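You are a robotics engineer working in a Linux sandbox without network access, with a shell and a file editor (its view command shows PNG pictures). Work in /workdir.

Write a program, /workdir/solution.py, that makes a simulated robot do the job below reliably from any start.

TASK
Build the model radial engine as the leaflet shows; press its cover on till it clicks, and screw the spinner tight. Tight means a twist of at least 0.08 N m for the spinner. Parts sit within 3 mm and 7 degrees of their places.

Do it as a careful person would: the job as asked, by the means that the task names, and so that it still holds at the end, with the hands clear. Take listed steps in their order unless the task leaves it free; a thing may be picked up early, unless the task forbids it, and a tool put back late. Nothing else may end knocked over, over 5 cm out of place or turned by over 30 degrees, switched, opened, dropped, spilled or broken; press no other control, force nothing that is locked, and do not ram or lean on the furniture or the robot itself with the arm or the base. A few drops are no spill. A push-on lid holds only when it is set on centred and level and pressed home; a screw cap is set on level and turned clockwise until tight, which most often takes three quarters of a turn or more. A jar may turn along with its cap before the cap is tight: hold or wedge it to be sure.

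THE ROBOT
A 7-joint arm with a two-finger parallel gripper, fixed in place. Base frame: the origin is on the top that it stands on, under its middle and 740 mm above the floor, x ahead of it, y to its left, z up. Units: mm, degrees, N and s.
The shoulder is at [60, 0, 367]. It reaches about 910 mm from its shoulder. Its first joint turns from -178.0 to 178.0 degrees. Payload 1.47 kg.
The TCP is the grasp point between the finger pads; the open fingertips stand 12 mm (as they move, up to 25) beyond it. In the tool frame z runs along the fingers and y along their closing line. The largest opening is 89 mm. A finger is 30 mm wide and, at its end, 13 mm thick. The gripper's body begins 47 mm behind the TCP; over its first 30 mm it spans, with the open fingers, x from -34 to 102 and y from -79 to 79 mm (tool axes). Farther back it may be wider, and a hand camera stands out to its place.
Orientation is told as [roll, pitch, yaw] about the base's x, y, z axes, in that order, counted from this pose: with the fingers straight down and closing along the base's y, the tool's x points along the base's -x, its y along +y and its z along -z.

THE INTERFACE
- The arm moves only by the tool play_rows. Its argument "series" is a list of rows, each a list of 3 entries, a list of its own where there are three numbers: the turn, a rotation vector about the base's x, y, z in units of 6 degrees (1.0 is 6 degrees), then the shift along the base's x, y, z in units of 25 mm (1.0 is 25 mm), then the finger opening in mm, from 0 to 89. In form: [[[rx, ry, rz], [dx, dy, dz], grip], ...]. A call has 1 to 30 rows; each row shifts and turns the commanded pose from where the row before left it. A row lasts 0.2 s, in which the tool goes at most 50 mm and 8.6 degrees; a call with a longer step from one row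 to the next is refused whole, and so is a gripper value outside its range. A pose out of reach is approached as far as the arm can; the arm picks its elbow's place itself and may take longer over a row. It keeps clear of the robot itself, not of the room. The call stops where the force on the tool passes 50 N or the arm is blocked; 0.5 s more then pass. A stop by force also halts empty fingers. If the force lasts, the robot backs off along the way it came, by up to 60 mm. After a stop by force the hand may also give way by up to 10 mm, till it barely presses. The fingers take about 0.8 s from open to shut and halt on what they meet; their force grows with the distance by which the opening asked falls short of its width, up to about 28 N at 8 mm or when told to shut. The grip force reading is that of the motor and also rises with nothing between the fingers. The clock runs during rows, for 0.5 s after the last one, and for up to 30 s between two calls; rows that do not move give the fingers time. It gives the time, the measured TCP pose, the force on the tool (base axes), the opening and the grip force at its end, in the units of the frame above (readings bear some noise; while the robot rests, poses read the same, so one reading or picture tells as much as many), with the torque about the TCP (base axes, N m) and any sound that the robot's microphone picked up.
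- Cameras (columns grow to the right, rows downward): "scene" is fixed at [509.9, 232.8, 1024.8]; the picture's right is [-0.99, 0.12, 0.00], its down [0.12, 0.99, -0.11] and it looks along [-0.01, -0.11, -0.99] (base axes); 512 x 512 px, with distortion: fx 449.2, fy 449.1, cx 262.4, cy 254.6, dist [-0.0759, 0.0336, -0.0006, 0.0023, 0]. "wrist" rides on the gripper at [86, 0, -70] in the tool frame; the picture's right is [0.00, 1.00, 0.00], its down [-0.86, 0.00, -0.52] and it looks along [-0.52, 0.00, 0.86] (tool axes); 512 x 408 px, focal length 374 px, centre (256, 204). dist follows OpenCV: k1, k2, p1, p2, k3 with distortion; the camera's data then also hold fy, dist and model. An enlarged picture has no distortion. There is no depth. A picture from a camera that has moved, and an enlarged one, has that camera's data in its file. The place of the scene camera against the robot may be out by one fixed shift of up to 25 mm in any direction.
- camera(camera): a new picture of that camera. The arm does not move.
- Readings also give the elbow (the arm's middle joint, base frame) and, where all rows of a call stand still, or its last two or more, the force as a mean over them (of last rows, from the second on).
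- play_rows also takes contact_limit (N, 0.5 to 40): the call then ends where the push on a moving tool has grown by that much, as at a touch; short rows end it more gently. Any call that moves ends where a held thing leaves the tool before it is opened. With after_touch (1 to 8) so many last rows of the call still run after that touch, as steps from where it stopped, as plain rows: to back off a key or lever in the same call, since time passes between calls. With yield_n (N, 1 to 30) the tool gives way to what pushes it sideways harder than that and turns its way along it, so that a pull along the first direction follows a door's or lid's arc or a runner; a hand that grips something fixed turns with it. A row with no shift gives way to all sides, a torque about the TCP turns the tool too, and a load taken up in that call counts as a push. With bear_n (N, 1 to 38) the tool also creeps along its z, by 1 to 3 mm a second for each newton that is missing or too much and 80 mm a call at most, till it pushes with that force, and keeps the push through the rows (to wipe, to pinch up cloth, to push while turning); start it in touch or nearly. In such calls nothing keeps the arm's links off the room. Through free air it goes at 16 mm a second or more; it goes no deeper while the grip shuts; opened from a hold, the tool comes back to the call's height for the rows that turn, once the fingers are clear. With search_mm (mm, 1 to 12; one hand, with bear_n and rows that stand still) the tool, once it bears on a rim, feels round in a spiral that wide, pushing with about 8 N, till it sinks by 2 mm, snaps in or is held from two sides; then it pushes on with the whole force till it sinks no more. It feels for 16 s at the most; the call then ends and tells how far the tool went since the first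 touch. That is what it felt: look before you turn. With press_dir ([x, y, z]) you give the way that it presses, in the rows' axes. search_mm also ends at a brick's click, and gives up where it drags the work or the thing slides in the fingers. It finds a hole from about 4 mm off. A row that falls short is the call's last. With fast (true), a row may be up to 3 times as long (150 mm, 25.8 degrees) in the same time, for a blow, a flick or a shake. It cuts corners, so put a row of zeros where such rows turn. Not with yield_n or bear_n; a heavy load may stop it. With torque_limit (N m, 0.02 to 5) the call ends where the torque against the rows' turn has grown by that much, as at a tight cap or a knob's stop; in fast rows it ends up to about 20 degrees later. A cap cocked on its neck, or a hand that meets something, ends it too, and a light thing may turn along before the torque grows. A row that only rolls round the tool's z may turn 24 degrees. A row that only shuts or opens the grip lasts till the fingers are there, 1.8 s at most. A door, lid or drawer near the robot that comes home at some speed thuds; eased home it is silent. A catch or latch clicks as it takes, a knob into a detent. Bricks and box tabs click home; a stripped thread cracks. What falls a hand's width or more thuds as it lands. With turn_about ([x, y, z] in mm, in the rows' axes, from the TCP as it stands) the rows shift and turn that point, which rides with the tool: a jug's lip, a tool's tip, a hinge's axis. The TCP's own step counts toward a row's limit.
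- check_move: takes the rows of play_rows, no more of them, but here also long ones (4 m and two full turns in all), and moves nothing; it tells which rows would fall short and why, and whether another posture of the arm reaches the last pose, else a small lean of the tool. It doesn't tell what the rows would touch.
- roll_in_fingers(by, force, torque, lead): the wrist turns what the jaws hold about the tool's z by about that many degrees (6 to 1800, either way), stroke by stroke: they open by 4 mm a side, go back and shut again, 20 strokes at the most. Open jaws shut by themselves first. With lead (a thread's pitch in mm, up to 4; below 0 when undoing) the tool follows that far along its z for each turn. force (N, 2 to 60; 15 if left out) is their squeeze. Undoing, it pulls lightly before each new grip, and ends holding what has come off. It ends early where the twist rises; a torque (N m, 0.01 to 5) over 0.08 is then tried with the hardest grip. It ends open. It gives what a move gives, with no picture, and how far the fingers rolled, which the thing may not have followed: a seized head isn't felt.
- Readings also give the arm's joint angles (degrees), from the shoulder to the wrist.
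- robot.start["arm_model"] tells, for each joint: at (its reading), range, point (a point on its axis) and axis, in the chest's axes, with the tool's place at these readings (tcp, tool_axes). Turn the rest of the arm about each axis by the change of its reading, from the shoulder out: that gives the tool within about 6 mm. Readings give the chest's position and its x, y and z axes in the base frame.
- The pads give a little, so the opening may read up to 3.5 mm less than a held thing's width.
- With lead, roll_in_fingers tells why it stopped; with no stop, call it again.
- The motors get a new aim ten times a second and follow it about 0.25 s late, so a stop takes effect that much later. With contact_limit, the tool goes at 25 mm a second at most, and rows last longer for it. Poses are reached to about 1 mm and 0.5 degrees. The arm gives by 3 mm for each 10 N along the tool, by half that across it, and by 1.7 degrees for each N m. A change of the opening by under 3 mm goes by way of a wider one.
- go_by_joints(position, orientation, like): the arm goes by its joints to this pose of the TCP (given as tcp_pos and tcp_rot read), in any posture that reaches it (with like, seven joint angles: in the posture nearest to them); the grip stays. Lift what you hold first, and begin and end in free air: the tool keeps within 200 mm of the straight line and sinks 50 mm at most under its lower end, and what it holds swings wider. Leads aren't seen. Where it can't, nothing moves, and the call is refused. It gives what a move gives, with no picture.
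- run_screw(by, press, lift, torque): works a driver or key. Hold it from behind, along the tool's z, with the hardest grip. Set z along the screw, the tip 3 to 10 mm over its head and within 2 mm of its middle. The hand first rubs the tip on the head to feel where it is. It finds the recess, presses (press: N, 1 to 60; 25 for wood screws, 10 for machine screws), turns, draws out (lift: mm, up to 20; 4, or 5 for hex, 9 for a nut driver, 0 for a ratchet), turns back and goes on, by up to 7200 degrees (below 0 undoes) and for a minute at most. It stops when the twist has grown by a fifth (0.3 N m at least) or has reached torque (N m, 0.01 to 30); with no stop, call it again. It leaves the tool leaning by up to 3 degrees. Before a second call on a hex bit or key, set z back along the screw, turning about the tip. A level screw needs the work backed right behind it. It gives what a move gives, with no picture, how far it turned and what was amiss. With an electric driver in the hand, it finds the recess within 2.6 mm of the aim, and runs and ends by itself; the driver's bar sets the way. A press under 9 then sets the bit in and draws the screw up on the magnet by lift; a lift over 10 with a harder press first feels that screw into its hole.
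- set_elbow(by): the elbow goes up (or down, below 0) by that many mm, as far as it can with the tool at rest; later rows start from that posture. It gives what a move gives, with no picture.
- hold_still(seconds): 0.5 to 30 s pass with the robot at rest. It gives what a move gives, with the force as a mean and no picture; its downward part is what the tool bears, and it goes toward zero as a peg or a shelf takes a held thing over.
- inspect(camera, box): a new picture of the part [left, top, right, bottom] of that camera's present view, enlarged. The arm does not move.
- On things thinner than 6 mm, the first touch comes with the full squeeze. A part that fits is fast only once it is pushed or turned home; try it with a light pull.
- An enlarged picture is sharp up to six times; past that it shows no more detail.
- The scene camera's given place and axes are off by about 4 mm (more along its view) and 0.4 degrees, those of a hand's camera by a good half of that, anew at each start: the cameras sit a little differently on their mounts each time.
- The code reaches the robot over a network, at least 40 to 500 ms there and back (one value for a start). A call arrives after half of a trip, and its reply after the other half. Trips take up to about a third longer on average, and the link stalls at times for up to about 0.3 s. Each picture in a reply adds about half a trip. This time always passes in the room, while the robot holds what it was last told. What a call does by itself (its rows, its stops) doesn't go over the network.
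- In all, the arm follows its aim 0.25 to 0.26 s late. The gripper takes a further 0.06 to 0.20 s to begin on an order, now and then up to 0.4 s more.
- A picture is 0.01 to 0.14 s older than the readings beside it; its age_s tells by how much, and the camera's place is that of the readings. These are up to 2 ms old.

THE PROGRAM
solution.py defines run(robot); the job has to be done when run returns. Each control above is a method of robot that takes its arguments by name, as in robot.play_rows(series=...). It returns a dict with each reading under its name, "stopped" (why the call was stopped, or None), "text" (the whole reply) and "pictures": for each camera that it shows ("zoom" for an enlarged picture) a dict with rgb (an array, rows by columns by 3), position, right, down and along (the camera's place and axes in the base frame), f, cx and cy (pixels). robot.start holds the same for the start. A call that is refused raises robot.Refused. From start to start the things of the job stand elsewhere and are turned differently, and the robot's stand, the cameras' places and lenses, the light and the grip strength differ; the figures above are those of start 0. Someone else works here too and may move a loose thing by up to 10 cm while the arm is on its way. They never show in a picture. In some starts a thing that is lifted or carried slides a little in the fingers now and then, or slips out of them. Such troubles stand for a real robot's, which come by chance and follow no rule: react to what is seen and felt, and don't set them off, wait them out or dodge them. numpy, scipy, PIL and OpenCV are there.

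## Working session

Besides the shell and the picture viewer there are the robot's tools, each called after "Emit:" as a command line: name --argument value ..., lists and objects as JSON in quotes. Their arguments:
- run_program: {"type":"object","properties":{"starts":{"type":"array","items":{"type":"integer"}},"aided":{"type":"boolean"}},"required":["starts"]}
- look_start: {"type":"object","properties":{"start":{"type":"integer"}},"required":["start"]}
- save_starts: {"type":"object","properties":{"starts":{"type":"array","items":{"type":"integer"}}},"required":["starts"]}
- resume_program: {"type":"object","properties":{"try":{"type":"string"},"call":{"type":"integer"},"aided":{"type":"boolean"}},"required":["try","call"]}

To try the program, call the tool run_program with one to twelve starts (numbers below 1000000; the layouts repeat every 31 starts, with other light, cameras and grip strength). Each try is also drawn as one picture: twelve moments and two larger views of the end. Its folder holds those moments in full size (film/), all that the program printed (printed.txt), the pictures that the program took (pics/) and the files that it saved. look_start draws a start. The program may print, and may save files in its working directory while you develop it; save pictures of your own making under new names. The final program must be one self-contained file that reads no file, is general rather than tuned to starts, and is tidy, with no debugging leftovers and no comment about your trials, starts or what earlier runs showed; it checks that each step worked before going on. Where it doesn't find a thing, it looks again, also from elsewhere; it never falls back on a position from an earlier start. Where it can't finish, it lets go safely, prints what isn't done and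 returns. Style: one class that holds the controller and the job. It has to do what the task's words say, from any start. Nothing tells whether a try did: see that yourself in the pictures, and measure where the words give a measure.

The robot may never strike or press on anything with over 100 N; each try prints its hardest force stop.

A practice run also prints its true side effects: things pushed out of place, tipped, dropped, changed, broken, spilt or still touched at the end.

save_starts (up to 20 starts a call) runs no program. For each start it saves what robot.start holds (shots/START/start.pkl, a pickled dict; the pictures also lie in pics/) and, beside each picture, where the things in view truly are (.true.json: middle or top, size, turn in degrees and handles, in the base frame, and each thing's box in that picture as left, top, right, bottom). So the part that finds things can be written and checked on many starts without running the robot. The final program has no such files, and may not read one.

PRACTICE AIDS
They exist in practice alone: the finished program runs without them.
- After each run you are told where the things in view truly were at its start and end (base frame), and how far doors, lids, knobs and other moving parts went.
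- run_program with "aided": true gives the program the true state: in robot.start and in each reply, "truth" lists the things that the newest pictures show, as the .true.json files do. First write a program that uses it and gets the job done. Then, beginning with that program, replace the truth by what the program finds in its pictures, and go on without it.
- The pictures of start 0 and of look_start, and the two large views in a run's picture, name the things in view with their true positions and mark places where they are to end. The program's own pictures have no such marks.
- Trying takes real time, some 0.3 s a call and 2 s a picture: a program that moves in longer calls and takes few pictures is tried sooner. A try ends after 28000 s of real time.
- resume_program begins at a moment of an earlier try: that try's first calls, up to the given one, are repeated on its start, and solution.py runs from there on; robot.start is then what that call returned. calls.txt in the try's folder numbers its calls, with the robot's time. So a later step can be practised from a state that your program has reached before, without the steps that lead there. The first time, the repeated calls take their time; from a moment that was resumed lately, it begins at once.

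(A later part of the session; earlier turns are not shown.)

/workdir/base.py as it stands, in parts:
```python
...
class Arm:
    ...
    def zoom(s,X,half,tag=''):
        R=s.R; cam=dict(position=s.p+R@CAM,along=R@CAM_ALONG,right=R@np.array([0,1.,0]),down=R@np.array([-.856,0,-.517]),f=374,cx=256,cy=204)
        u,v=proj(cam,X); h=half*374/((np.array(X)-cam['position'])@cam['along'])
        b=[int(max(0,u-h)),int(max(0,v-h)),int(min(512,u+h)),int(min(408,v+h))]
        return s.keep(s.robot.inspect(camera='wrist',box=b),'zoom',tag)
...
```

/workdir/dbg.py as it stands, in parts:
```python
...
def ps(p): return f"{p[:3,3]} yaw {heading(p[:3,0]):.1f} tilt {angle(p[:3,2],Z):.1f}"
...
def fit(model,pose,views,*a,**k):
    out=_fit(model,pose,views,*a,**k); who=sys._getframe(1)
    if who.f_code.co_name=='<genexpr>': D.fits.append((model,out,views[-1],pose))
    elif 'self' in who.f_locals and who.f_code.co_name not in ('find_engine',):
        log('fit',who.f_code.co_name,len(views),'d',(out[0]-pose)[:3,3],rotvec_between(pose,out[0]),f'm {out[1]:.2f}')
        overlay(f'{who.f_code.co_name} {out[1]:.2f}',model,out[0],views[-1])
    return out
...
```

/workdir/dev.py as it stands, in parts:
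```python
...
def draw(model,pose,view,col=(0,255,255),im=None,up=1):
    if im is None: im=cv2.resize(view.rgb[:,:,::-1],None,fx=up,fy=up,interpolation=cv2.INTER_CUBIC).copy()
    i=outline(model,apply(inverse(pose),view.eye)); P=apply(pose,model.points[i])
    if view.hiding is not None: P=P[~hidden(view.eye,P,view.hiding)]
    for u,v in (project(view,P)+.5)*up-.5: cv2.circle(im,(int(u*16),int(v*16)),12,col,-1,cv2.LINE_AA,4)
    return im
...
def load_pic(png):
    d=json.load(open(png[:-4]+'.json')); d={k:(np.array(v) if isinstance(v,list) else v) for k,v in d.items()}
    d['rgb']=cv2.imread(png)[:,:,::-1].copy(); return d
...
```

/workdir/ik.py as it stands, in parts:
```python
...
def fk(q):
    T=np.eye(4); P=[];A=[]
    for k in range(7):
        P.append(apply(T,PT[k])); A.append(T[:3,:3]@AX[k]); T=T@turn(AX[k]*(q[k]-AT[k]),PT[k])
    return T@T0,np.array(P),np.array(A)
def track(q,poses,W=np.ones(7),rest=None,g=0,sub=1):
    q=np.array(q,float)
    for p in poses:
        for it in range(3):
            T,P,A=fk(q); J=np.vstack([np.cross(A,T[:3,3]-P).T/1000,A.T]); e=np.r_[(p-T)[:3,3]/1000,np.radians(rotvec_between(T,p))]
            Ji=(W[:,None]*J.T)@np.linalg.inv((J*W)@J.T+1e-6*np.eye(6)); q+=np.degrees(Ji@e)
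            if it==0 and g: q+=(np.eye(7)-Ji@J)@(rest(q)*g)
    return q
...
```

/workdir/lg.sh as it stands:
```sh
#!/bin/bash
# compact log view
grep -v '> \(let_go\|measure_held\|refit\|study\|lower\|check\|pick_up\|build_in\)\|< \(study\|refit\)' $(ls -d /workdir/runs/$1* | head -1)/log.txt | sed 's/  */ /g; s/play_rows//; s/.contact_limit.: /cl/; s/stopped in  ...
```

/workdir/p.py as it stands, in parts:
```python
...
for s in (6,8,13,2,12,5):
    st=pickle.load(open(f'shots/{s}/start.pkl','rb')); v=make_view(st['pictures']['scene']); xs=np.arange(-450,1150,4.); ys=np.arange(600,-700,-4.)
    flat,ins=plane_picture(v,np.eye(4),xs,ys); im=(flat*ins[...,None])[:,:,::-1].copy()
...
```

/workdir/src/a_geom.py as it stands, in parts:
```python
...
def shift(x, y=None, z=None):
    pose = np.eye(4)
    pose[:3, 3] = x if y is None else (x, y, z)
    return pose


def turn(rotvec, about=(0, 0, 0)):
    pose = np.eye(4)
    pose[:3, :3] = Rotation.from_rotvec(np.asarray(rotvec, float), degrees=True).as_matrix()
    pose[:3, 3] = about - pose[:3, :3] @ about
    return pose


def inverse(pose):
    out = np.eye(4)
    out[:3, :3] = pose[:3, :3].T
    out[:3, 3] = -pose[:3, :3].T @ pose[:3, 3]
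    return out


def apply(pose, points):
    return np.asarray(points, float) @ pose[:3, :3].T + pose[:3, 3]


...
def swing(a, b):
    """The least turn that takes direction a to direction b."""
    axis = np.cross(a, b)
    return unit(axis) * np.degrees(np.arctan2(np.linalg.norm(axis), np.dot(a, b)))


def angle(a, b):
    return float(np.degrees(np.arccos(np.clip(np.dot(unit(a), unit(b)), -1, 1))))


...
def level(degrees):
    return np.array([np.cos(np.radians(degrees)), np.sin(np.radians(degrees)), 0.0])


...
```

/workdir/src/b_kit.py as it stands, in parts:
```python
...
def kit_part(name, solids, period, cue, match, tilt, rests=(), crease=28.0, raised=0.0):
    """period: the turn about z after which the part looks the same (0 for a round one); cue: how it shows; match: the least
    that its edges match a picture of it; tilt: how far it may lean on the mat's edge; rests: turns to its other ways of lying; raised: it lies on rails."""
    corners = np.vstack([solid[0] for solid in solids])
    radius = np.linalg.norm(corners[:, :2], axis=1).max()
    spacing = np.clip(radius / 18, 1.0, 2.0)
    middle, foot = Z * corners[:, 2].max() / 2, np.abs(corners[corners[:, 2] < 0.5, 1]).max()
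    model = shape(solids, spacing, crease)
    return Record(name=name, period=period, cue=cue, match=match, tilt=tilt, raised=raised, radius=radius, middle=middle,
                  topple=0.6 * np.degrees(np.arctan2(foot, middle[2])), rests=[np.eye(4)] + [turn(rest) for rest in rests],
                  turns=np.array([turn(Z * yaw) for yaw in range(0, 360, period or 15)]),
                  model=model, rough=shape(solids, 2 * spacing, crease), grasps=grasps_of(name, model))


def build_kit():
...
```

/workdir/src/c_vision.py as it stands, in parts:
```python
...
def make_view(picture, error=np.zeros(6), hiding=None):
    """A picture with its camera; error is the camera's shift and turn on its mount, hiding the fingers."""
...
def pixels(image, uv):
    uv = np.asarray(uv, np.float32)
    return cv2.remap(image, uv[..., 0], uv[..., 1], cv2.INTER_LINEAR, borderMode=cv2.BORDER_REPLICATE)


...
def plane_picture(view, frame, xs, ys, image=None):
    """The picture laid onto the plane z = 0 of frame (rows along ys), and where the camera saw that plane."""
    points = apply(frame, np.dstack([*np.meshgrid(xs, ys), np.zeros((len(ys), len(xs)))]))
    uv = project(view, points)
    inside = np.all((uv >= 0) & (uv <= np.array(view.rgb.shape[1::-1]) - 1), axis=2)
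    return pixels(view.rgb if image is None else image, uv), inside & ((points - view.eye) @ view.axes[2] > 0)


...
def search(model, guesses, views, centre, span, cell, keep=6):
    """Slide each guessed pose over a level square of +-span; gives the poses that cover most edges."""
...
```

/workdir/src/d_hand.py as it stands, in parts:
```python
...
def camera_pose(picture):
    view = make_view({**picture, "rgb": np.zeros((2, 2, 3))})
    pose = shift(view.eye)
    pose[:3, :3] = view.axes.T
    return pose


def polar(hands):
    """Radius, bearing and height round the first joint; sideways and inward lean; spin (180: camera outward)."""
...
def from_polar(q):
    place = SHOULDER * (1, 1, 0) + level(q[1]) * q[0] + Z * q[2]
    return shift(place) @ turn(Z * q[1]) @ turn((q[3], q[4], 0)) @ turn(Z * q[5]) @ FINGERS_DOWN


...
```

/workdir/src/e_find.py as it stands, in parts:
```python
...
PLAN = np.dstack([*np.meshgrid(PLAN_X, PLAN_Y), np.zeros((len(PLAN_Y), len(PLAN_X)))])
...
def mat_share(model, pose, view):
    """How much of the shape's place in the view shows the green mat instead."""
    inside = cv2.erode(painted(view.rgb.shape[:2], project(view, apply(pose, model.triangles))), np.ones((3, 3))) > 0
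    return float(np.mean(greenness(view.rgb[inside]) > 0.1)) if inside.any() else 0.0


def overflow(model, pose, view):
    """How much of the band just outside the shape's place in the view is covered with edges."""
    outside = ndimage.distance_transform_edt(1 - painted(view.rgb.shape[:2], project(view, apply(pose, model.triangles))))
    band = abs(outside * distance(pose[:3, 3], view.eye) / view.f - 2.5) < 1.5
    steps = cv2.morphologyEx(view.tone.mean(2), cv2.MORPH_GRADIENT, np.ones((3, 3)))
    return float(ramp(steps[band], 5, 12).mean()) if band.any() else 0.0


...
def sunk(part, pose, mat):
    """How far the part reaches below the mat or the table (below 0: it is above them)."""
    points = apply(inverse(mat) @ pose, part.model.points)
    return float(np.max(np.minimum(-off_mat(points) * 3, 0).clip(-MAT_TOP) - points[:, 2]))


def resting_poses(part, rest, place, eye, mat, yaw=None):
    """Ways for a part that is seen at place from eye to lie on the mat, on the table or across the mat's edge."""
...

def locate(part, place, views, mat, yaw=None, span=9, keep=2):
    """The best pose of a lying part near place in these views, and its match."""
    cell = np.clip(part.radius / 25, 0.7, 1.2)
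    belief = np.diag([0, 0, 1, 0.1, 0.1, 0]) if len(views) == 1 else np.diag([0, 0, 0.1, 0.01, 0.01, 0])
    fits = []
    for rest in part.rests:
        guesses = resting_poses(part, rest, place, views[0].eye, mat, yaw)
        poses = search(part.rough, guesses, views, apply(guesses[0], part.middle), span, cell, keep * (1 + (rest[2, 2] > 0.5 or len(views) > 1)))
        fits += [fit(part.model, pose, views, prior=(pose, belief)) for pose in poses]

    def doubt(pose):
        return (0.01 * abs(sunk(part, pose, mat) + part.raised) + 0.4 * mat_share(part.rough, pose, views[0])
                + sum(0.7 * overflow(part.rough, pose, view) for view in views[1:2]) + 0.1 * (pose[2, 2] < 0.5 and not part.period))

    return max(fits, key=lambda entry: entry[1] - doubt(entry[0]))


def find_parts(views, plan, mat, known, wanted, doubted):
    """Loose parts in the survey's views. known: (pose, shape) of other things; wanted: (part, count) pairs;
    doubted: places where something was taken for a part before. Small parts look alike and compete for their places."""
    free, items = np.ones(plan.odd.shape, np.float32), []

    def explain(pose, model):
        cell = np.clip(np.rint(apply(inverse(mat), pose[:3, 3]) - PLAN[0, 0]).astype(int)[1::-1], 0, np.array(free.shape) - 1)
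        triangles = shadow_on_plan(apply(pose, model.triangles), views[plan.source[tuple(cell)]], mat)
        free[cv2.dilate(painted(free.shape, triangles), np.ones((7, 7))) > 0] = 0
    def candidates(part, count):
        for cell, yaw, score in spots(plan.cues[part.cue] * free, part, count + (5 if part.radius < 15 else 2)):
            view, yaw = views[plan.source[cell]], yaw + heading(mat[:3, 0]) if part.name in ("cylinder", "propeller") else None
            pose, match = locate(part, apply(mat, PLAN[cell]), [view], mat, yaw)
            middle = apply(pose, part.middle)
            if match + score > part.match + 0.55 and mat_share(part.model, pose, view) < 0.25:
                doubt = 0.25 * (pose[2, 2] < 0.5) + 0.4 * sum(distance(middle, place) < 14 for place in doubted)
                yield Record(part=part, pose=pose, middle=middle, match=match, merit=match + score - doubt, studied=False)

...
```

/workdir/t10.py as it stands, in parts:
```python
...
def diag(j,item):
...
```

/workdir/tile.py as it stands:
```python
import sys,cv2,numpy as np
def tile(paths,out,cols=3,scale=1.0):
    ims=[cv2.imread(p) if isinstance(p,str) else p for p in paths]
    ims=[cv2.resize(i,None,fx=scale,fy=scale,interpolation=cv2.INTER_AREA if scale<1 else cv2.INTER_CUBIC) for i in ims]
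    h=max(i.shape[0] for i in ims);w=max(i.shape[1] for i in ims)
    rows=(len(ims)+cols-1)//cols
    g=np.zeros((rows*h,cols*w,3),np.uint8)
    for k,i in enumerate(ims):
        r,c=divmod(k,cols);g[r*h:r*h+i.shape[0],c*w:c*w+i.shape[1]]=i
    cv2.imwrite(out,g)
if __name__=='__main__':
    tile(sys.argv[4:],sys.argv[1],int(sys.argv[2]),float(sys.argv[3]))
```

```bash
cd /workdir && cat > t12.py <<'E'
from dev import *
ims=[]
for s in range(16):
    st=pickle.load(open(f'shots/{s}/start.pkl','rb')); p=st['pictures']['scene']
    v=make_view(p); 
    flat,ins=plane_picture(v,shift(0,0,0),np.arange(-500,1000,4.),np.arange(700,-600,-4.))
    flat=(flat*ins[...,None])[:,:,::-1].copy()
    for x,y in((0,0),(-100,150)): cv2.circle(flat,(int((x+500)/4),int((700-y)/4)),3,(0,0,255),-1)
    cv2.putText(flat,str(s),(5,20),0,.7,(0,255,255),2); ims.append(flat)
cv2.imwrite('/tmp/a.jpg',np.vstack([np.hstack(ims[k:k+4]) for k in range(0,16,4)]))
E
python3 t12.py
```

```text
(no output)
```

View /tmp/a.jpg

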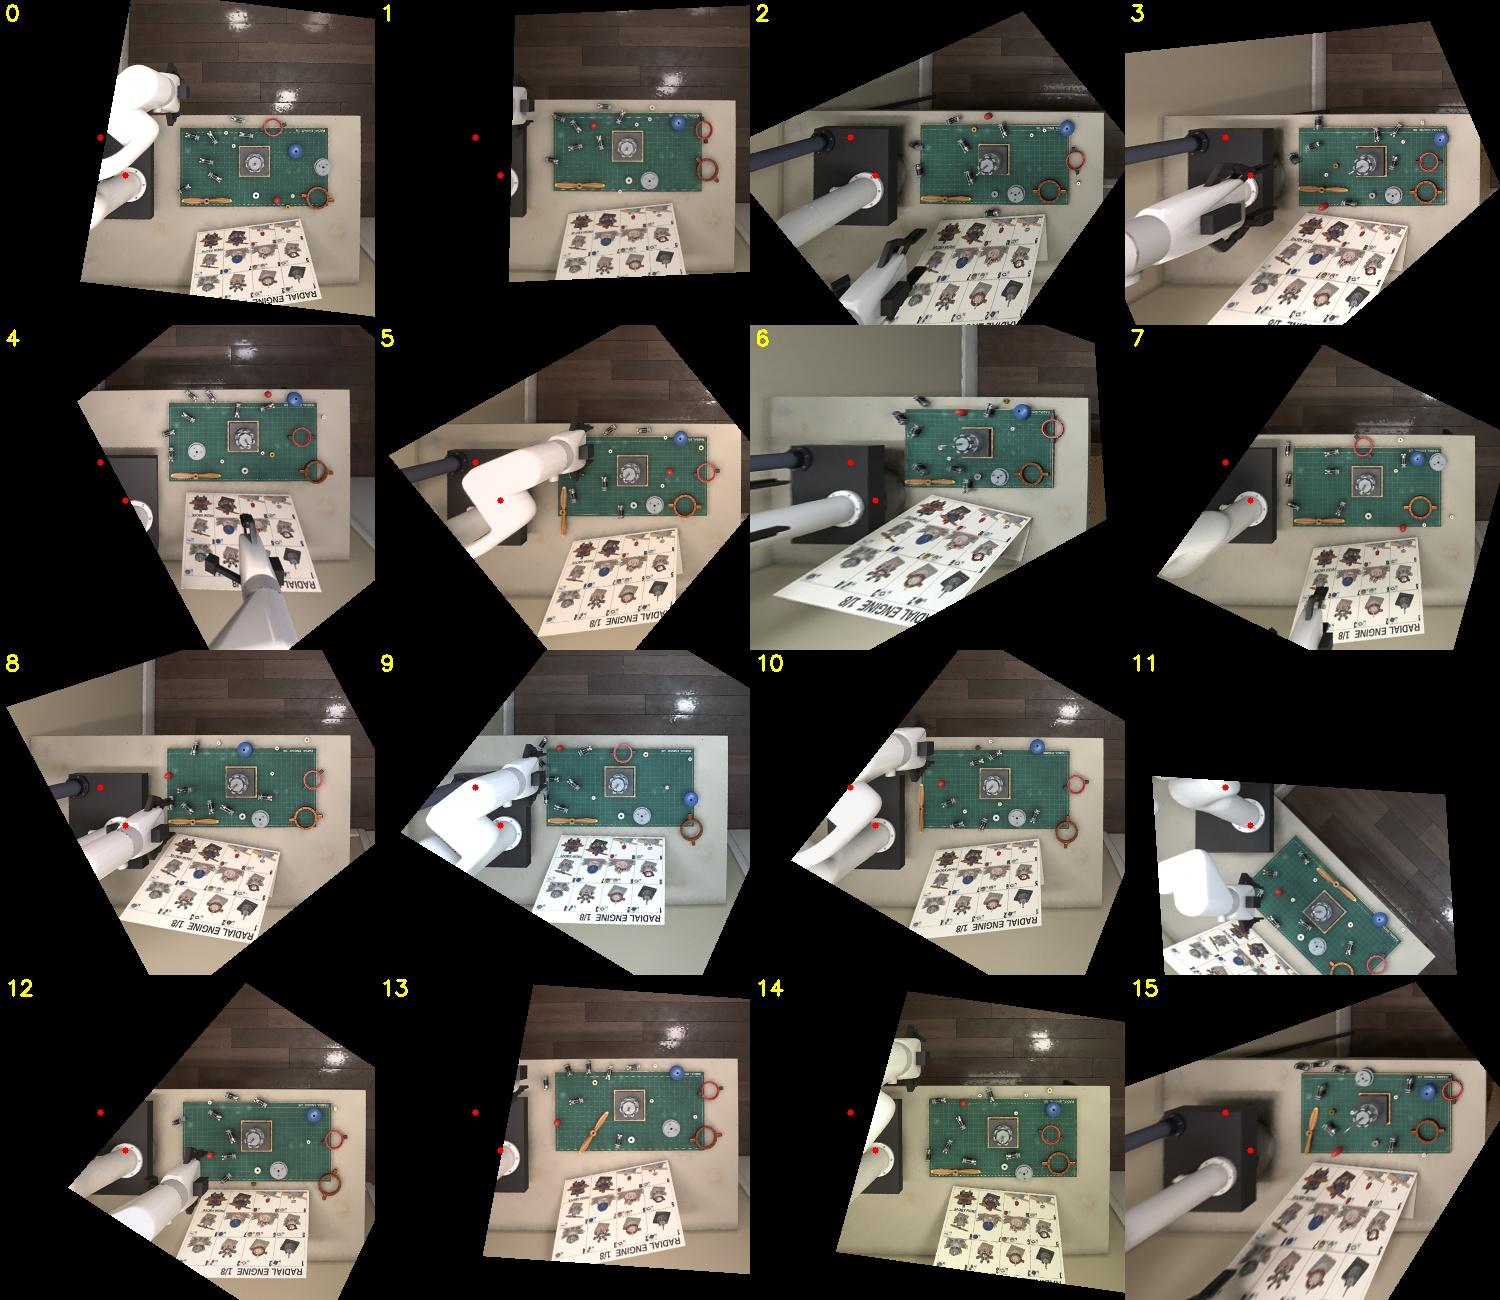

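```bash
cd /workdir && cat > t12.py <<'E'
from dev import *
ims=[]
for s in (2,3,5,6,8,15):
    st=pickle.load(open(f'shots/{s}/start.pkl','rb')); p=st['pictures']['scene']
    v=make_view(p); 
    xs=np.arange(-300,200,1.); ys=np.arange(300,-150,-1.)
    P=np.dstack([*np.meshgrid(xs,ys),np.full((len(ys),len(xs)),100.)])
    loc=(P-v.eye)@v.axes.T
    uv=cv2.projectPoints(loc.reshape(-1,3),np.zeros(3),np.zeros(3),np.array([[p['f'],0,p['cx']],[0,p.get('fy',p['f']),p['cy']],[0,0,1]]),np.array(p.get('dist',[0]*5),float))[0].reshape(len(ys),len(xs),2)
    flat=(255*(pixels(v.rgb,uv)/255.)**.6).astype(np.uint8)[:,:,::-1].copy()
    for x,y in((60,0),(-100,150),(-120,220),(150,220),(150,-120)): cv2.circle(flat,(int((x+300)),int((300-y))),3,(0,0,255),-1)
    cv2.putText(flat,str(s)+str(v.eye.round()),(5,20),0,.7,(0,255,255),2); ims.append(flat)
cv2.imwrite('/tmp/a.jpg',np.vstack([np.hstack(ims[k:k+3]) for k in range(0,6,3)]))
E
python3 t12.py
```

```text
(no output)
```

View /tmp/a.jpg

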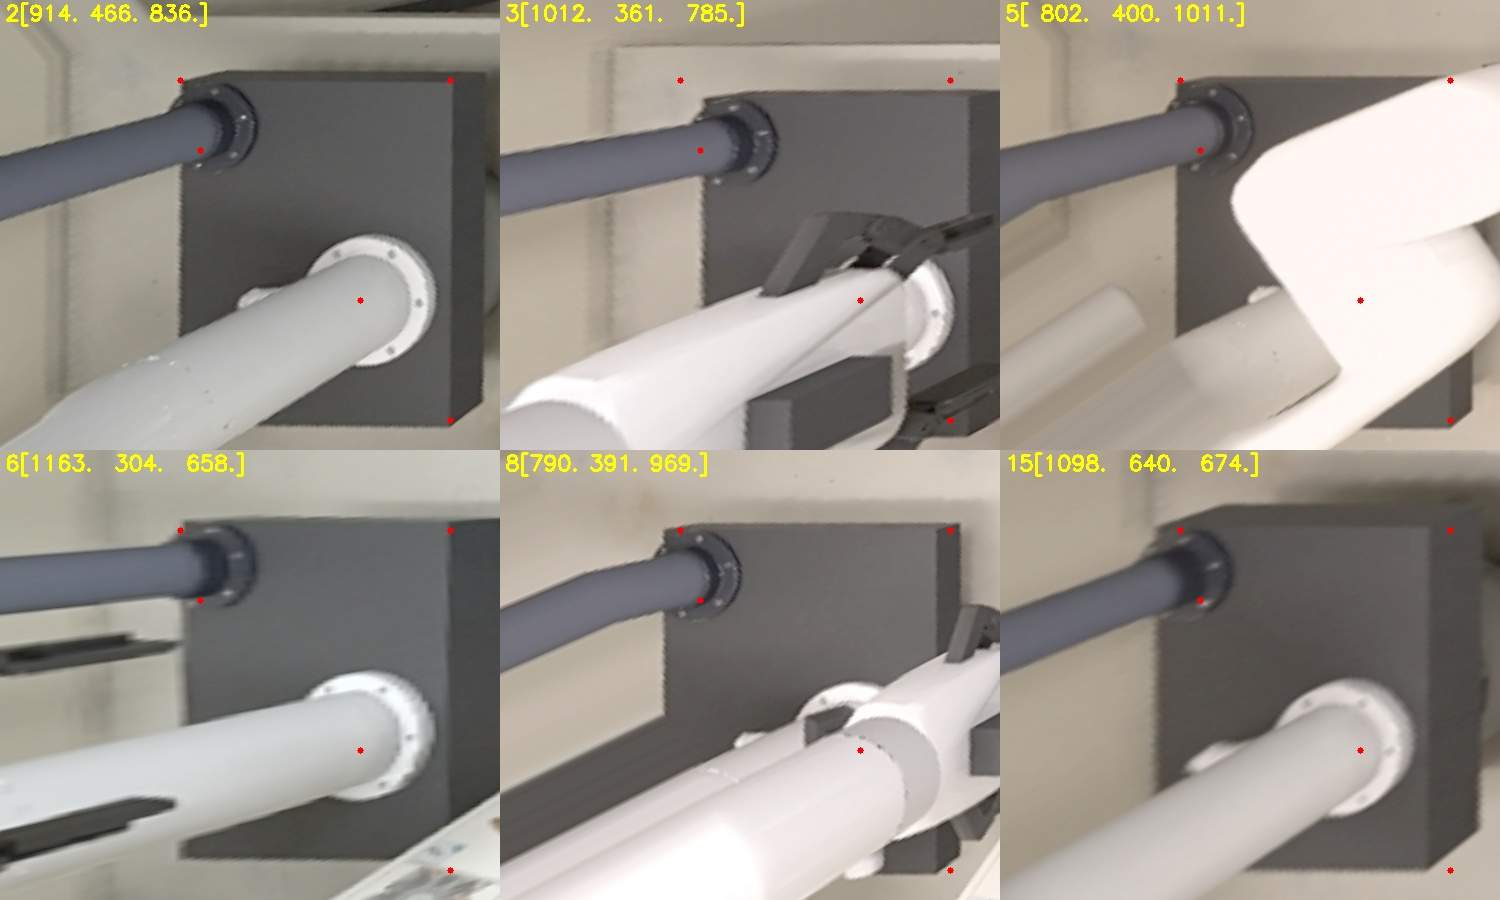

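```bash
cd /workdir && cat > t12.py <<'E'
from ik import *
st=pickle.load(open('runs/030_start99/state0278.pkl','rb'))['s']; E=st['engine']; print(ps(E))
files=sorted(glob.glob('runs/030_start99/pics/*zoom.png'))
calls=[int(l.split()[0]) for l in open('runs/030_start99/calls.txt') if 'inspect' in l]
print(len(files),len(calls))
q=np.array([-10,-4,42,170,10,13,35.])
for f,c in zip(files,calls):
    if 265<c<=287:
        h=camera_pose(load_pic(f))@inverse(st['mount'])
        way=[from_polar(x) for x in np.linspace(polar(fk(q)[0]),polar(h),20)]
        q=track(q,way); T,P,A=fk(q)
        print(c,polar(h).round(),q.round(),'elb',apply(inverse(E),P[3]).round(),'corner',apply(inverse(E),P[4]-342.5*A[4]).round(),(A[3]@E[:3,:3]).round(2))
E
python3 t12.py
```

```text
[420.05 219.6   10.01] yaw -89.96 tilt 0.01
179 179
268 [471.  35. 102.   0.  -0. 209.] [ -7.  31.  40. 127. -37.  34.  -3.] elb [ 207. -171.  587.] corner [ 185. -106.  622.] [-0.82 -0.46  0.34]
269 [471.  35. 103.   0.  -0. 209.] [ -7.  31.  40. 127. -37.  34.  -3.] elb [ 207. -171.  587.] corner [ 185. -106.  622.] [-0.82 -0.46  0.34]
277 [448.  33. 154.  -0.   1. 211.] [-17.  21.  50. 131. -26.  39. -12.] elb [ 220. -219.  619.] corner [ 198. -159.  662.] [-0.82 -0.5   0.27]
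278 [448.  33. 155.  -0.   1. 211.] [-17.  21.  50. 131. -26.  39. -12.] elb [ 220. -219.  619.] corner [ 198. -159.  662.] [-0.82 -0.5   0.27]
281 [211.  38. 119.   0.  27. 180.] [-22.  -1.  60. 158.   1.  49.  -1.] elb [ 185. -323.  650.] corner [ 140. -267.  680.] [-0.78 -0.62 -0.01]
284 [199.  31. 122.  21.  16. 128.] [-29. -10.  48. 165.  32.  49.  12.] elb [ 177. -356.  652.] corner [ 150. -289.  681.] [-0.94 -0.32 -0.13]
287 [194.  28. 173.   9.   4. 290.] [   6.  -42.   19.  177.   27.   52. -137.] elb [ 218. -519.  609.] corner [ 187. -469.  661.] [-0.91 -0.34 -0.22]
```

```bash
cd /workdir && cat > solution.py <<'E'
def run(robot):
    s=robot.start
    print(s['text'][:700])
    r=robot.play_rows(series=[[[0,0,0],[0,0,0],31]])
    print(r['text'][:700])
    robot.camera(camera='scene')
E
```

```text
(no output)
```

Emit:
resume_program --try "030_start99" --call 288

```text
start 99: the program ran to its end; ended at 475 s after 2 calls; force stops 0; side effects: pressed on wally- with the arm or base; picture: runs/032_start99/film.png
truly, at the start (base frame, mm): exhaust ring middle [642.0, 97.0, 16.0], turned -180.0 degrees; finned cylinder middle [204.0, 115.0, 21.0], turned -42.0 degrees; finned cylinder middle [476.0, 348.0, 21.0], turned 69.0 degrees; finned cylinder middle [390.0, 50.0, 21.0], turned -90.0 degrees; finned cylinder middle [122.0, 318.0, 21.0], turned 126.0 degrees; finned cylinder middle [183.0, 264.0, 21.0], turned -116.0 degrees; finned cylinder middle [192.0, 384.0, 11.0], turned -39.0 degrees; finned cylinder middle [345.0, 116.0, 21.0], turned -10.0 degrees; ignition ring middle [722.0, 277.0, 16.0], turned -90.0 degrees; large gear middle [524.0, 387.0, 5.0], turned -51.0 degrees; small gear middle [277.0, 198.0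, 15.0], turned 86.0 degrees; small gear middle [312.0, 157.0, 15.0], turned 160.0 degrees; small gear middle [565.0, 276.0, 15.0], turned 156.0 degrees; gear housing middle [602.0, 344.0, 22.0], turned 101.0 degrees; propeller middle [230.0, 63.0, 16.0], turned -180.0 degrees; hub plate middle [426.0, 85.0, 19.0], turned -180.0 degrees
truly, at the end (base frame, mm): exhaust ring middle [421.0, 220.0, 32.0], turned 180.0 degrees; finned cylinder middle [204.0, 115.0, 21.0], turned -42.0 degrees; finned cylinder middle [470.0, 231.0, 56.0], turned 13.0 degrees; finned cylinder middle [390.0, 50.0, 21.0], turned -90.0 degrees; finned cylinder middle [122.0, 318.0, 21.0], turned 126.0 degrees; finned cylinder middle [371.0, 232.0, 56.0], turned 167.0 degrees; finned cylinder middle [380.0, 187.0, 67.0], turned -142.0 degrees; finned cylinder middle [345.0, 116.0, 21.0], turned -10.0 degrees; ignition ring middle [722.0, 277.0, 16.0], turned -90.0 degrees; large gear middle [524.0, 387.0, 5.0], turned -51.0 degrees; small gear middle [277.0, 198.0, 15.0], turned 86.0 degrees; small gear middle [312.0, 157.0, 15.0], turned 160.0 degrees; small gear middle [565.0, 276.0, 15.0], turned 156.0 degrees; gear housing middle [602.0, 344.0, 22.0], turned 100.0 degrees; propeller middle [230.0, 63.0, 16.0], turned 180.0 degrees; hub plate middle [426.0, 85.0, 19.0], turned 180.0 degrees
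t: 474.5
tcp_pos: [234.5, 87.8, 182.0]
tcp_rot: [-0.7, 10.0, -43.2]
ft_force: [0.5, -0.3, 0.6]
wrist_torque: [0.02, 0.04, -0.01]
width: 30.3
gripper_force: 0.1
joint angles: [52.7, -52.4, -46.6, 175.3, -32.1, 56.6, -95.0]
elbow: [-35.2, -191.2, 575.5]
joints allow a turn about the tool's z of: [320.0, -100.0]
the forearm leant on something, up to 186 N
chest position: [-0.0, 0.0, 366.9]
chest axes: [[1.0, 0.0, 0.0001], [0.0, 1.0, -0.0001], [-0.0001, 0.0001, 1.0]]
hardest press of base, trunk or arm so far: 186 N
stops so far: 1
stopped in row 1: the arm was blocked (forearm on something outside); the commanded pose is now the measured one
t: 475.3
tcp_pos: [234.6, 87.8, 182.0]
tcp_rot: [-0.7, 10.0, -43.1]
ft_force: [1.0, 0.7, 0.0]
mean force: [0.08, -0.37, -0.29]
wrist_torque: [-0.04, 0.03, 0.02]
width: 30.3
gripper_force: 0.1
joint angles: [52.8, -52.3, -46.6, 175.3, -32.1, 56.6, -95.1]
elbow: [-35.2, -191.2, 575.5]
joints allow a turn about the tool's z of: [320.0, -100.0]
the forearm leant on something, up to 9 N
chest position: [-0.0, 0.0, 366.9]
chest axes: [[1.0, 0.0, 0.0], [0.0, 1.0, 0.0], [0.0, 0.0, 1.0]]
hardest press of base, trunk or arm so far: 186 N
stops so far: 1
```

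```bash
cd /workdir && ./lg.sh 030_start98 200 | grep -n -B22 "SEAT.* 3.71" | cut -c1-170 | tail -26; ./lg.sh 030_start106 150 | grep "locate cyl" | tail -4; ls runs/030_start106/ov*study* | tail -4; python3 tile.py /tmp/a.jpg 2 1.3 $(ls runs/030_start106/ov*study* | tail -4)
```

```text
63-[138 239.9]  3 {} | p [594.1, 136.3, 83.4] F [-0.6, 0.6, 3.7] w 19.9 mean force: [-1.06, 1.01, 3.27]
64-[138 239.9] < lower_onto 6.81424262107673
65-[140 242.1] hfit [-0.05 -0.3 0.01] [0. 0.03 -0.2] 0.24
66-[140 242.1] hfit [-0.74 -0.44 -0.85] [-0.46 2.08 -0.19] 0.30
67-[141 242.1] fit refit_engine 1 d [-0.01 0.15 0.] [-0. 0. 0.03] m 0.33
68-[143 247.2]  16 {cl6} | STOP15 p [593.0, 137.0, 82.8] F [0.8, -0.2, 1.3] w 19.9 
69-[144 248.4]  3 {} | p [593.2, 137.1, 82.4] F [-1.8, -0.4, 3.5] w 19.9 mean force: [-0.9, -0.01, 3.43]
70-[145 249.6]  3 {} | p [593.1, 137.2, 82.6] F [1.1, -0.3, 3.5] w 19.9 mean force: [0.91, -0.48, 3.2]
71-[146 250.8]  3 {} | p [593.1, 137.1, 82.6] F [2.2, 2.2, 2.1] w 19.9 mean force: [1.87, 0.91, 2.19]
72-[147 252.1]  2 {cl6} | STOP2 p [593.1, 137.1, 82.5] F [0.3, 1.2, 1.9] w 19.9 
73-[148 253.2]  3 {} | p [593.1, 137.4, 82.2] F [-2.0, 0.3, 4.7] w 19.9 mean force: [-1.95, -0.18, 5.8]
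74-[149 254.4]  3 {} | p [593.2, 137.3, 81.9] F [-3.8, 0.7, 6.8] w 19.9 mean force: [-2.67, 0.65, 6.62]
75-[150 255.6]  3 {} | p [593.2, 137.3, 81.9] F [-2.2, 0.9, 6.7] w 19.9 mean force: [-2.61, 0.01, 7.28]
76-[151 256.8]  3 {} | p [593.1, 137.2, 81.9] F [-0.4, 0.0, 6.2] w 19.9 mean force: [-1.29, 0.41, 6.26]
77-[151 256.8] < lower_onto 3.5624414821355046
78-[153 259.3] hfit [-0.07 0.43 -0.] [0.02 0.01 -0.33] 0.31
79-[153 259.3] hfit [-0.13 0.44 -0.04] [0.1 0.05 -0.33] 0.31
80-[154 259.3] fit refit_engine 1 d [-0.26 -0.08 0.] [0. 0. -0.07] m 0.32
81-[158 266.4]  15 {cl6} | p [593.3, 136.3, 79.2] F [1.1, -0.4, 4.2] w 19.9 
82-[159 267.6]  3 {} | p [593.2, 136.3, 78.8] F [2.2, -0.1, 3.9] w 19.9 mean force: [2.59, 0.24, 3.46]
83-[159 267.6] < lower_onto 0.4205919777876588
84-[165 273.8] fit refit_engine 1 d [-0.22 0.03 0.] [0. -0. -0.06] m 0.44
85:[166 273.8] SEAT [0.03 -0.01 3.71] yaw -0.9 tilt 1.6 [0.22, 0.27, 0.23, 0.26]
[554 1203.2] locate cylinder [429.63 307.49 19.32] yaw -103.8 tilt 103.3 m 0.20 off [-0.81 0.28 -2.05] sunk 1.99 green 0.02
[554 1203.2] locate cylinder [429.63 307.49 19.32] yaw -103.8 tilt 103.3 m 0.20 off [-0.81 0.28 -2.05] sunk 1.99 green 0.02
[572 1259.5] locate cylinder [430.14 307.14 19.06] yaw -104.5 tilt 100.2 m 0.20 off [-1.44 -0.44 -3.76] sunk 1.74 green 0.03
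[572 1259.5] locate cylinder [430.14 307.14 19.06] yaw -104.5 tilt 100.2 m 0.20 off [-1.44 -0.44 -3.76] sunk 1.74 green 0.03
runs/030_start106/ov0572_5_study.jpg
runs/030_start106/ov0572_6_study.jpg
runs/030_start106/ov0572_7_study.jpg
runs/030_start106/ov0572_8_study.jpg
```

View /tmp/a.jpg

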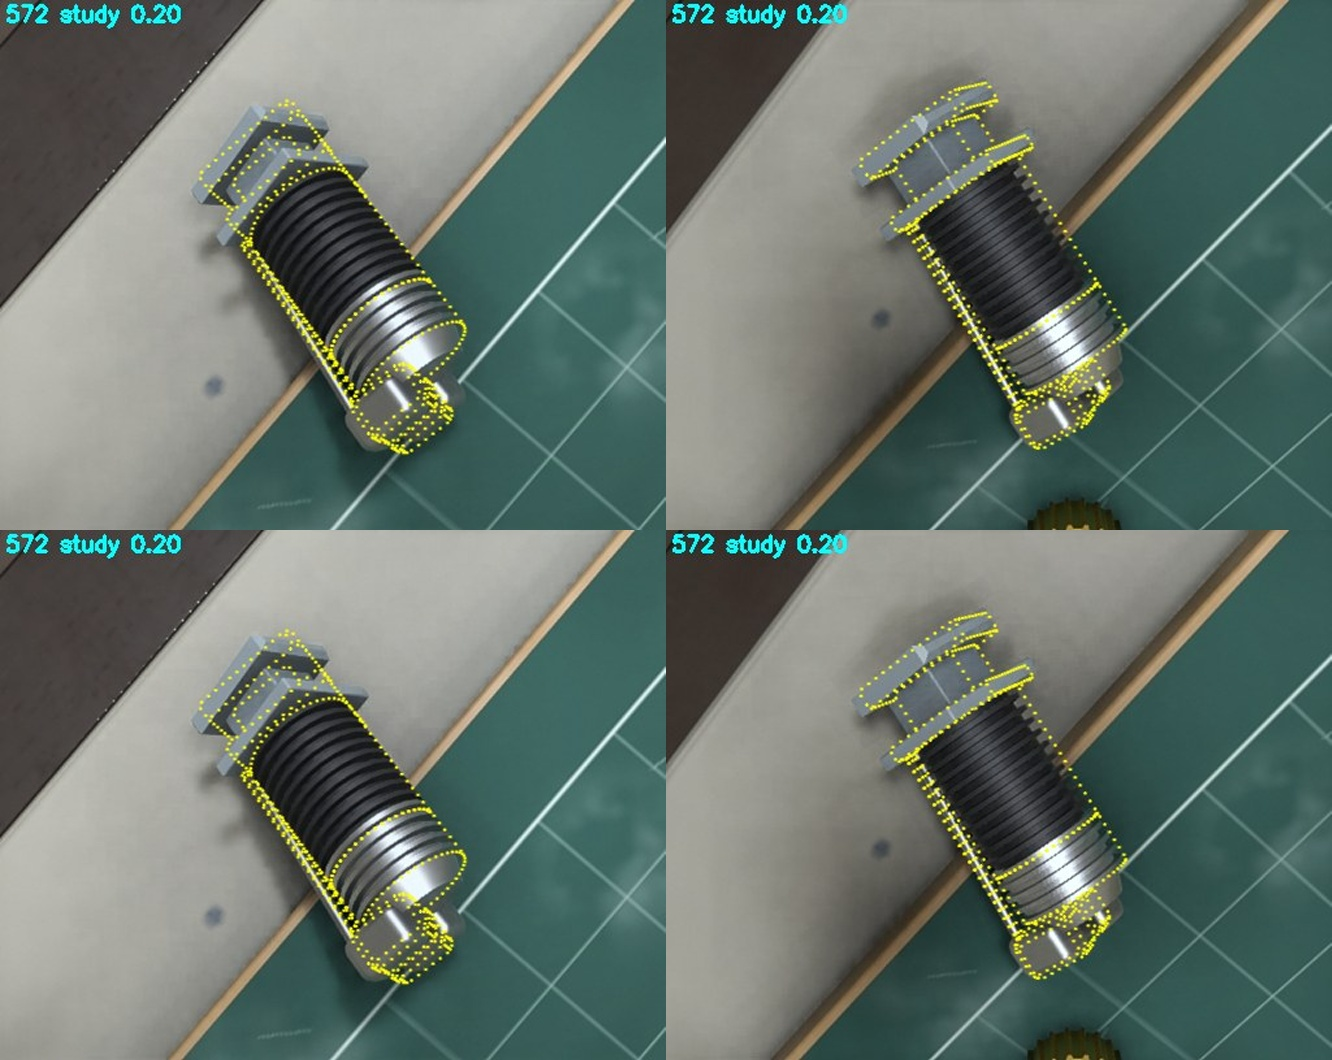

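```bash
cd /workdir && cat t9.py; python3 - <<'E'
import re
p='/workdir/src/e_find.py'; s=open(p).read()
old=s[s.index('def locate(part'):s.index('def find_parts')]
new='''def doubt_on_mat(part, pose, views, mat):
    """What speaks against a part lying in that pose."""
    return (0.01 * abs(sunk(part, pose, mat) + part.raised) + 0.4 * mat_share(part.rough, pose, views[0])
            + sum(0.7 * overflow(part.rough, pose, view) for view in views[1:2]) + 0.1 * (pose[2, 2] < 0.5 and not part.period))


def lying_fits(part, place, views, mat, yaw=None, span=9, keep=2):
    """Likely poses, with their matches, of a part that lies near place in one of its usual ways."""
    belief = np.diag([0, 0, 1, 0.1, 0.1, 0]) if len(views) == 1 else np.diag([0, 0, 0.1, 0.01, 0.01, 0])
    fits = []
    for rest in part.rests:
        guesses = resting_poses(part, rest, place, views[0].eye, mat, yaw)
        count = keep * (1 + (rest[2, 2] > 0.5 or len(views) > 1))
        poses = search(part.rough, guesses, views, apply(guesses[0], part.middle), span, part.cell, count)
        fits += [fit(part.model, pose, views, prior=(pose, belief)) for pose in poses]
    return fits


def tumbled_fits(part, place, views, span=12):
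    """Likely poses, with their matches, of a part near place that may be turned in any way."""
    step = np.clip(420 / part.radius, 7, 15)
    count = int(41253 / step ** 2)
    heights = 1 - (2 * np.arange(count) + 1) / count
    axes = [level(137.508 * k) * np.sqrt(1 - z * z) + Z * z for k, z in enumerate(heights) if part.radius < 40 or abs(z) > 0.64]
    guesses = [shift(place) @ turn(swing(Z, axis)) @ turn(Z * spin) @ shift(-part.middle)
               for axis in axes for spin in np.arange(0, part.period or 1, step)]
    poses = []
    for view in views:
        ray = (view.eye - place) / (view.eye - place)[2]
        poses += [shift(ray * rise) @ pose for pose in search(part.rough, guesses, [view], place, span, part.cell, 50)
                  for rise in range(-12, 13, 3)]
    fits = []
    for pose in search(part.rough, poses, views, place, 3, part.cell, 120):
        if len(fits) < 30 and all(np.abs(apply(pose - other, 15 * np.eye(3))).max() > 3.5 for other, _ in fits):
            fits.append((pose, fit(part.model, pose, views, (2, 1.2, 0.6, 0.3, 0.15))))
    return [result for _, result in fits]


def likeliest(part, fits, views, mat):
    return max(fits, key=lambda entry: entry[1] - doubt_on_mat(part, entry[0], views, mat))


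'''
s=s.replace(old,new)
s=s.replace("pose, match = locate(part, apply(mat, PLAN[cell]), [view], mat, yaw)","pose, match = likeliest(part, lying_fits(part, apply(mat, PLAN[cell]), [view], mat, yaw), [view], mat)")
open(p,'w').write(s)
p='/workdir/src/b_kit.py'; s=open(p).read()
s=s.replace("radius=radius, middle=middle,\n","radius=radius, middle=middle,\n                  cell=np.clip(radius / 25, 0.7, 1.2),\n")
open(p,'w').write(s)
E
cat > t13.py <<'E'
from dev import *
import sys
KIT=build_kit(); ims=[]
for f in sys.argv[1:]:
    d=pickle.load(open(f,'rb')); part=KIT[d['name']]; V=[make_view(p,d['err'],h) for p,h in d['views']]; mat=d['args'][0]
    t=time.time(); F=tumbled_fits(part,d['place'],V); pose,m=likeliest(part,F,V,mat)
    o=d['out'][0]
    print(f[-22:],part.name,f'{m:.2f} vs {d["out"][1]:.2f}',(apply(pose,part.middle)-apply(o,part.middle)).round(1),round(angle(pose[:3,2],o[:3,2])),round(angle(pose[:3,0],o[:3,0])),'tilt',round(angle(pose[:3,2],Z)),f't{time.time()-t:.0f}',flush=True)
    ims+=[draw(part.model,pose,v) for v in V]
cv2.imwrite('/tmp/a.jpg',np.hstack(ims[:2]))
E
python3 t13.py runs/030_start106/study0572.pkl $(ls runs/030_start108/study*.pkl | head -22)
```

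```text
from dev import *
import sys
KIT=build_kit()
def load_study(f):
    d=pickle.load(open(f,'rb')); V=[make_view(p,d['err'],h) for p,h in d['views']]; return d,V
def cands(part,place,views,mat,yaw=None,span=9,keep=2):
    cell = np.clip(part.radius / 25, 0.7, 1.2); belief=np.diag([0, 0, 0.1, 0.01, 0.01, 0]); fits=[]
    for rest in part.rests:
        guesses = resting_poses(part, rest, place, views[0].eye, mat, yaw)
        poses = search(part.rough, guesses, views, apply(guesses[0], part.middle), span, cell, keep * 3)
        fits += [fit(part.model, pose, views, prior=(pose, belief)) for pose in poses]
    return fits
if __name__=='__main__':
  for f in ['runs/027_start74/study0443.pkl','runs/027_start74/study0495.pkl']+sorted(glob.glob('runs/026_start4[13]/study*.pkl')):
    d,V=load_study(f)
    if 'gear' not in d['name']: continue
    part=KIT[d['name']]; mat=d['args'][0]; print(f,d['name'],ps(d['out'][0]),round(d['out'][1],2))
    F=cands(part,d['place'],V,*d['args']); last=[]
    for p,m in sorted(F,key=lambda e:-e[1]):
        if any(distance(p[:3,3],q[:3,3])<.4 and angle(p[:3,2],q[:3,2])<3 for q in last): continue
        last.append(p)
        if len(last)<5: print('   ',apply(p,part.middle),p[:3,2],f'm {m:.2f} ov {np.mean([overflow(part.rough,p,v) for v in V]):.2f} sunk {sunk(part,p,mat):.1f}')
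start106/study0572.pkl cylinder 0.32 vs 0.20 [-0.   0.5  1.5] 24 1 tilt 123 t27
start108/study0039.pkl exhaust ring 0.64 vs 0.63 [ 0.   0.  -0.3] 180 180 tilt 180 t39
start108/study0065.pkl cylinder 0.35 vs 0.35 [ 0. -0.  0.] 0 0 tilt 1 t21
start108/study0085.pkl cylinder 0.38 vs 0.38 [-0.  0. -0.] 0 0 tilt 1 t21
start108/study0113.pkl cylinder 0.37 vs 0.37 [0. 0. 0.] 0 0 tilt 1 t20
start108/study0141.pkl cylinder 0.35 vs 0.35 [-0. -0.  0.] 0 0 tilt 1 t22
start108/study0170.pkl cylinder 0.42 vs 0.42 [-0.  0. -0.] 0 0 tilt 1 t17
start108/study0197.pkl cylinder 0.37 vs 0.37 [-0. -0.  0.] 0 0 tilt 1 t20
start108/study0225.pkl cylinder 0.37 vs 0.37 [-0. -0. -0.] 0 0 tilt 90 t19
start108/study0248.pkl cylinder 0.39 vs 0.39 [-0. -0. -0.] 0 0 tilt 1 t19
start108/study0274.pkl cylinder 0.34 vs 0.34 [-0.  0. -0.] 0 0 tilt 90 t25
start108/study0297.pkl cylinder 0.40 vs 0.40 [-0. -0. -0.] 0 0 tilt 0 t21
start108/study0324.pkl cover 0.52 vs 0.52 [-0. -0. -0.] 0 0 tilt 0 t26
start108/study0355.pkl ignition ring 0.55 vs 0.55 [ 0.  -0.   0.1] 0 0 tilt 14 t36
start108/study0375.pkl ignition ring 0.54 vs 0.54 [-0. -0.  0.] 0 0 tilt 0 t39
start108/study0403.pkl small gear 0.45 vs 0.45 [-0.  0. -0.] 0 5 tilt 0 t4
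start108/study0430.pkl small gear 0.47 vs 0.47 [-0.  0. -0.] 0 0 tilt 1 t4
start108/study0458.pkl small gear 0.34 vs 0.33 [-0.  0. -0.] 0 0 tilt 1 t4
start108/study0488.pkl large gear 0.43 vs 0.43 [-0. -0.  0.] 0 0 tilt 0 t3
start108/study0527.pkl housing 0.65 vs 0.65 [-0. -0. -0.] 0 0 tilt 0 t5
start108/study0555.pkl propeller 0.74 vs 0.74 [-0.   0.1  0.4] 180 180 tilt 180 t27
start108/study0596.pkl hub plate 0.65 vs 0.65 [-0.  0. -0.] 0 3 tilt 2 t4
start108/study0626.pkl spinner 0.46 vs 0.43 [-0.6  0.2 -0.5] 3 3 tilt 3 t4
```

View /tmp/a.jpg

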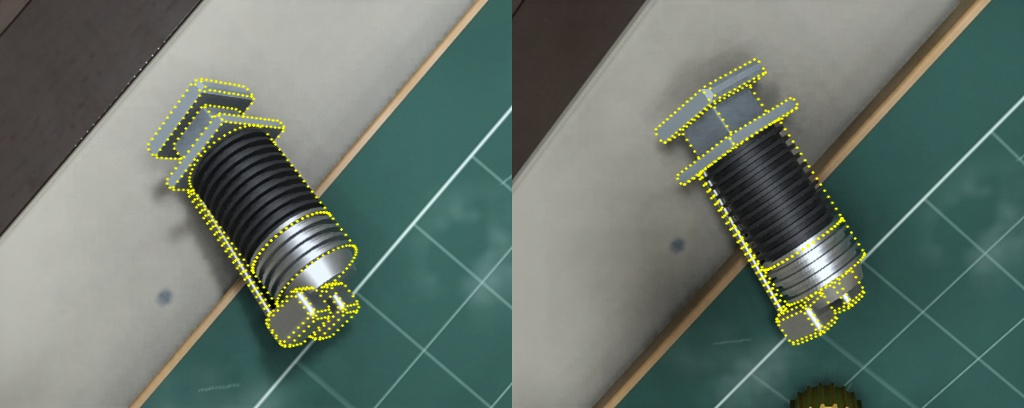

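```bash
cd /workdir && ./lg.sh 030_start103 170 | sed -n '/fetch cover/,/fetch igni/p' | cut -c1-150; for r in runs/030*; do grep -A70 "fetch cover" $r/log.txt | grep -m1 SEAT | sed 's/  */ /g' | cut -c1-110;  grep -A90 "fetch propeller" $r/log.txt | grep -m1 SEAT | sed 's/  */ /g' | cut -c1-110; done
```

```text
[292 588.1] > fetch cover
[298 598.0] locate cover [557.65 32.85 10.19] yaw 30.0 tilt 0.2 m 0.60 off [0.1 0.61 1.27] sunk -0.04 green 0.0
[298 598.0] plan plan cover seat cost 0.1 (0.0) w59.7 o11 [499. 4. 35. 0. 0. 176.] [444. 23. 91. -0. -0. 158.] tcp [0. 0. 24.6] t0.1
[301 602.8] fit go_in 1 d [0.02 0.12 -0.03] [-0.01 0.04 0.05] m 0.60
[301 602.8] fit go_in 3 d [0.01 0.04 0.] [-0. -0.01 0.01] m 0.59
[305 613.7] picked w 59.9 [-3 29 6 122 -6 30 8]
[308 617.5] hfit [-0.76 -0.13 0.03] [-0.01 -0.01 -0.01] 0.26
[308 617.5] hfit [-0.27 -0.11 1.01] [0.04 0.2 0.13] 0.40
[309 617.5] fit refit_engine 1 d [-0.14 -0.19 0.] [-0. -0. -0.] m 0.50
[313 630.8]  29 {cl6} | STOP29 p [469.3, 169.8, 90.2] F [1.0, 0.4, -2.4] w 59.6 heard: snap
[313 630.8] < lower_onto 0.6095905924747171
[313 630.8] > press_cover
[314 631.9]  1 {} | p [469.3, 169.8, 90.2] F [-0.4, -1.3, -0.4] w 59.6 
[315 633.2]  1 {} | p [469.3, 169.9, 90.1] F [-2.6, -2.4, 4.3] w 59.6 
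[316 634.4]  1 {} | p [469.3, 169.9, 90.1] F [-5.3, -3.4, 8.5] w 59.6 
[317 635.5]  1 {} | p [469.4, 169.9, 90.1] F [-4.6, -1.9, 9.4] w 59.6 
[318 636.7]  1 {} | p [469.4, 169.9, 90.1] F [-6.0, -3.4, 12.1] w 59.6 
[324 644.5] fit refit_engine 1 d [0.42 0.06 0.] [-0. 0. 0.06] m 0.43
[325 644.5] SEAT [-0. 0.01 0.28] yaw 5.5 tilt 0.2 [0.52, 0.52, 0.52, 0.34]
[325 644.5] > fetch ignition ring
[ 356 642.2] SEAT [-0.01 -0.05 0.11] yaw 0.3 tilt 0.2 [0.51, 0.51, 0.51, 0.39]
[ 559 958.7] SEAT [-0.16 0.33 -0.31] yaw 0.4 tilt 0.4 [0.73, 0.73, 0.73, 0.72]
[ 325 644.5] SEAT [-0. 0.01 0.28] yaw 5.5 tilt 0.2 [0.52, 0.52, 0.52, 0.34]
[ 593 1178.5] SEAT [-0. 0.24 0.05] yaw -1.3 tilt 0.8 [0.26, 0.26, 0.14, 0.09]
[ 380 605.7] SEAT [-0. 0.03 0.13] yaw -0.0 tilt 0.3 [0.49, 0.49, 0.48, 0.19]
[ 635 977.1] SEAT [-0.01 -0.26 0.02] yaw 0.2 tilt 0.5 [0.71, 0.71, 0.71, 0.71]
[ 326 554.5] SEAT [-0.15 -0.04 0.35] yaw -0.0 tilt 0.2 [0.5, 0.5, 0.5, 0.4]
[ 557 900.7] SEAT [-0.2 0.43 0.28] yaw 0.2 tilt 0.2 [0.64, 0.64, 0.64, 0.64]
[ 349 560.5] SEAT [-0.17 -0.02 0.33] yaw 0.2 tilt 0.1 [0.49, 0.49, 0.5, 0.29]
[ 590 879.9] SEAT [0.24 0.19 0.12] yaw 0.1 tilt 0.1 [0.67, 0.66, 0.66, 0.66]
[ 371 600.6] SEAT [-0.12 0. 0.43] yaw 0.0 tilt 0.2 [0.49, 0.49, 0.49, 0.4]
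[ 573 885.5] SEAT [ 0.03 -0.5 -0.09] yaw -0.0 tilt 0.4 [0.68, 0.68, 0.68, 0.52]
[ 324 520.4] SEAT [-0.03 -0.11 0.31] yaw -0.0 tilt 0.1 [0.49, 0.49, 0.49, 0.39]
[ 536 800.4] SEAT [-0.25 0.19 0.28] yaw 0.0 tilt 0.4 [0.68, 0.68, 0.68, 0.68]
[ 383 607.5] SEAT [-0.04 -0.04 0.3 ] yaw -0.0 tilt 0.3 [0.49, 0.49, 0.49, 0.45]
[ 604 914.5] SEAT [-0.1 0.25 0.18] yaw -1.1 tilt 0.4 [0.69, 0.69, 0.69, 0.68]
[ 391 710.1] SEAT [ 0.01 -0.03 0.16] yaw 0.0 tilt 0.6 [0.44, 0.44, 0.44, 0.15]
[ 643 1140.6] SEAT [-0.21 -0.39 0.53] yaw -1.0 tilt 0.7 [0.57, 0.57, 0.57, 0.52]
[ 431 697.1] SEAT [-0.06 -0.07 0.22] yaw 0.4 tilt 0.2 [0.51, 0.51, 0.51, 0.16]
[ 662 1031.0] SEAT [-0.03 -0.12 -0.02] yaw -0.1 tilt 0.3 [0.68, 0.68, 0.68, 0.68]
[ 407 662.0] SEAT [-0.07 0.01 0.26] yaw -0.0 tilt 0.4 [0.51, 0.51, 0.51, 0.16]
[ 636 984.5] SEAT [-0.52 0.31 0.38] yaw -0.0 tilt 0.6 [0.72, 0.72, 0.71, 0.52]
```

```bash
cd /workdir && python3 tile.py /tmp/a.jpg 3 1.0 runs/030_start103/ov0301*go_in* runs/030_start103/ov0308* runs/030_start103/ov0325* runs/030_start101/ov03[34]*held*; ls runs/030_start103/ov0301* runs/030_start103/ov0308* runs/030_start101/ov03[34]*held*
```

```text
runs/030_start101/ov0333_8_held.jpg
runs/030_start101/ov0342_0_held.jpg
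runs/030_start103/ov0301_6_go_in.jpg
runs/030_start103/ov0301_7_go_in.jpg
runs/030_start103/ov0308_8_held.jpg
```

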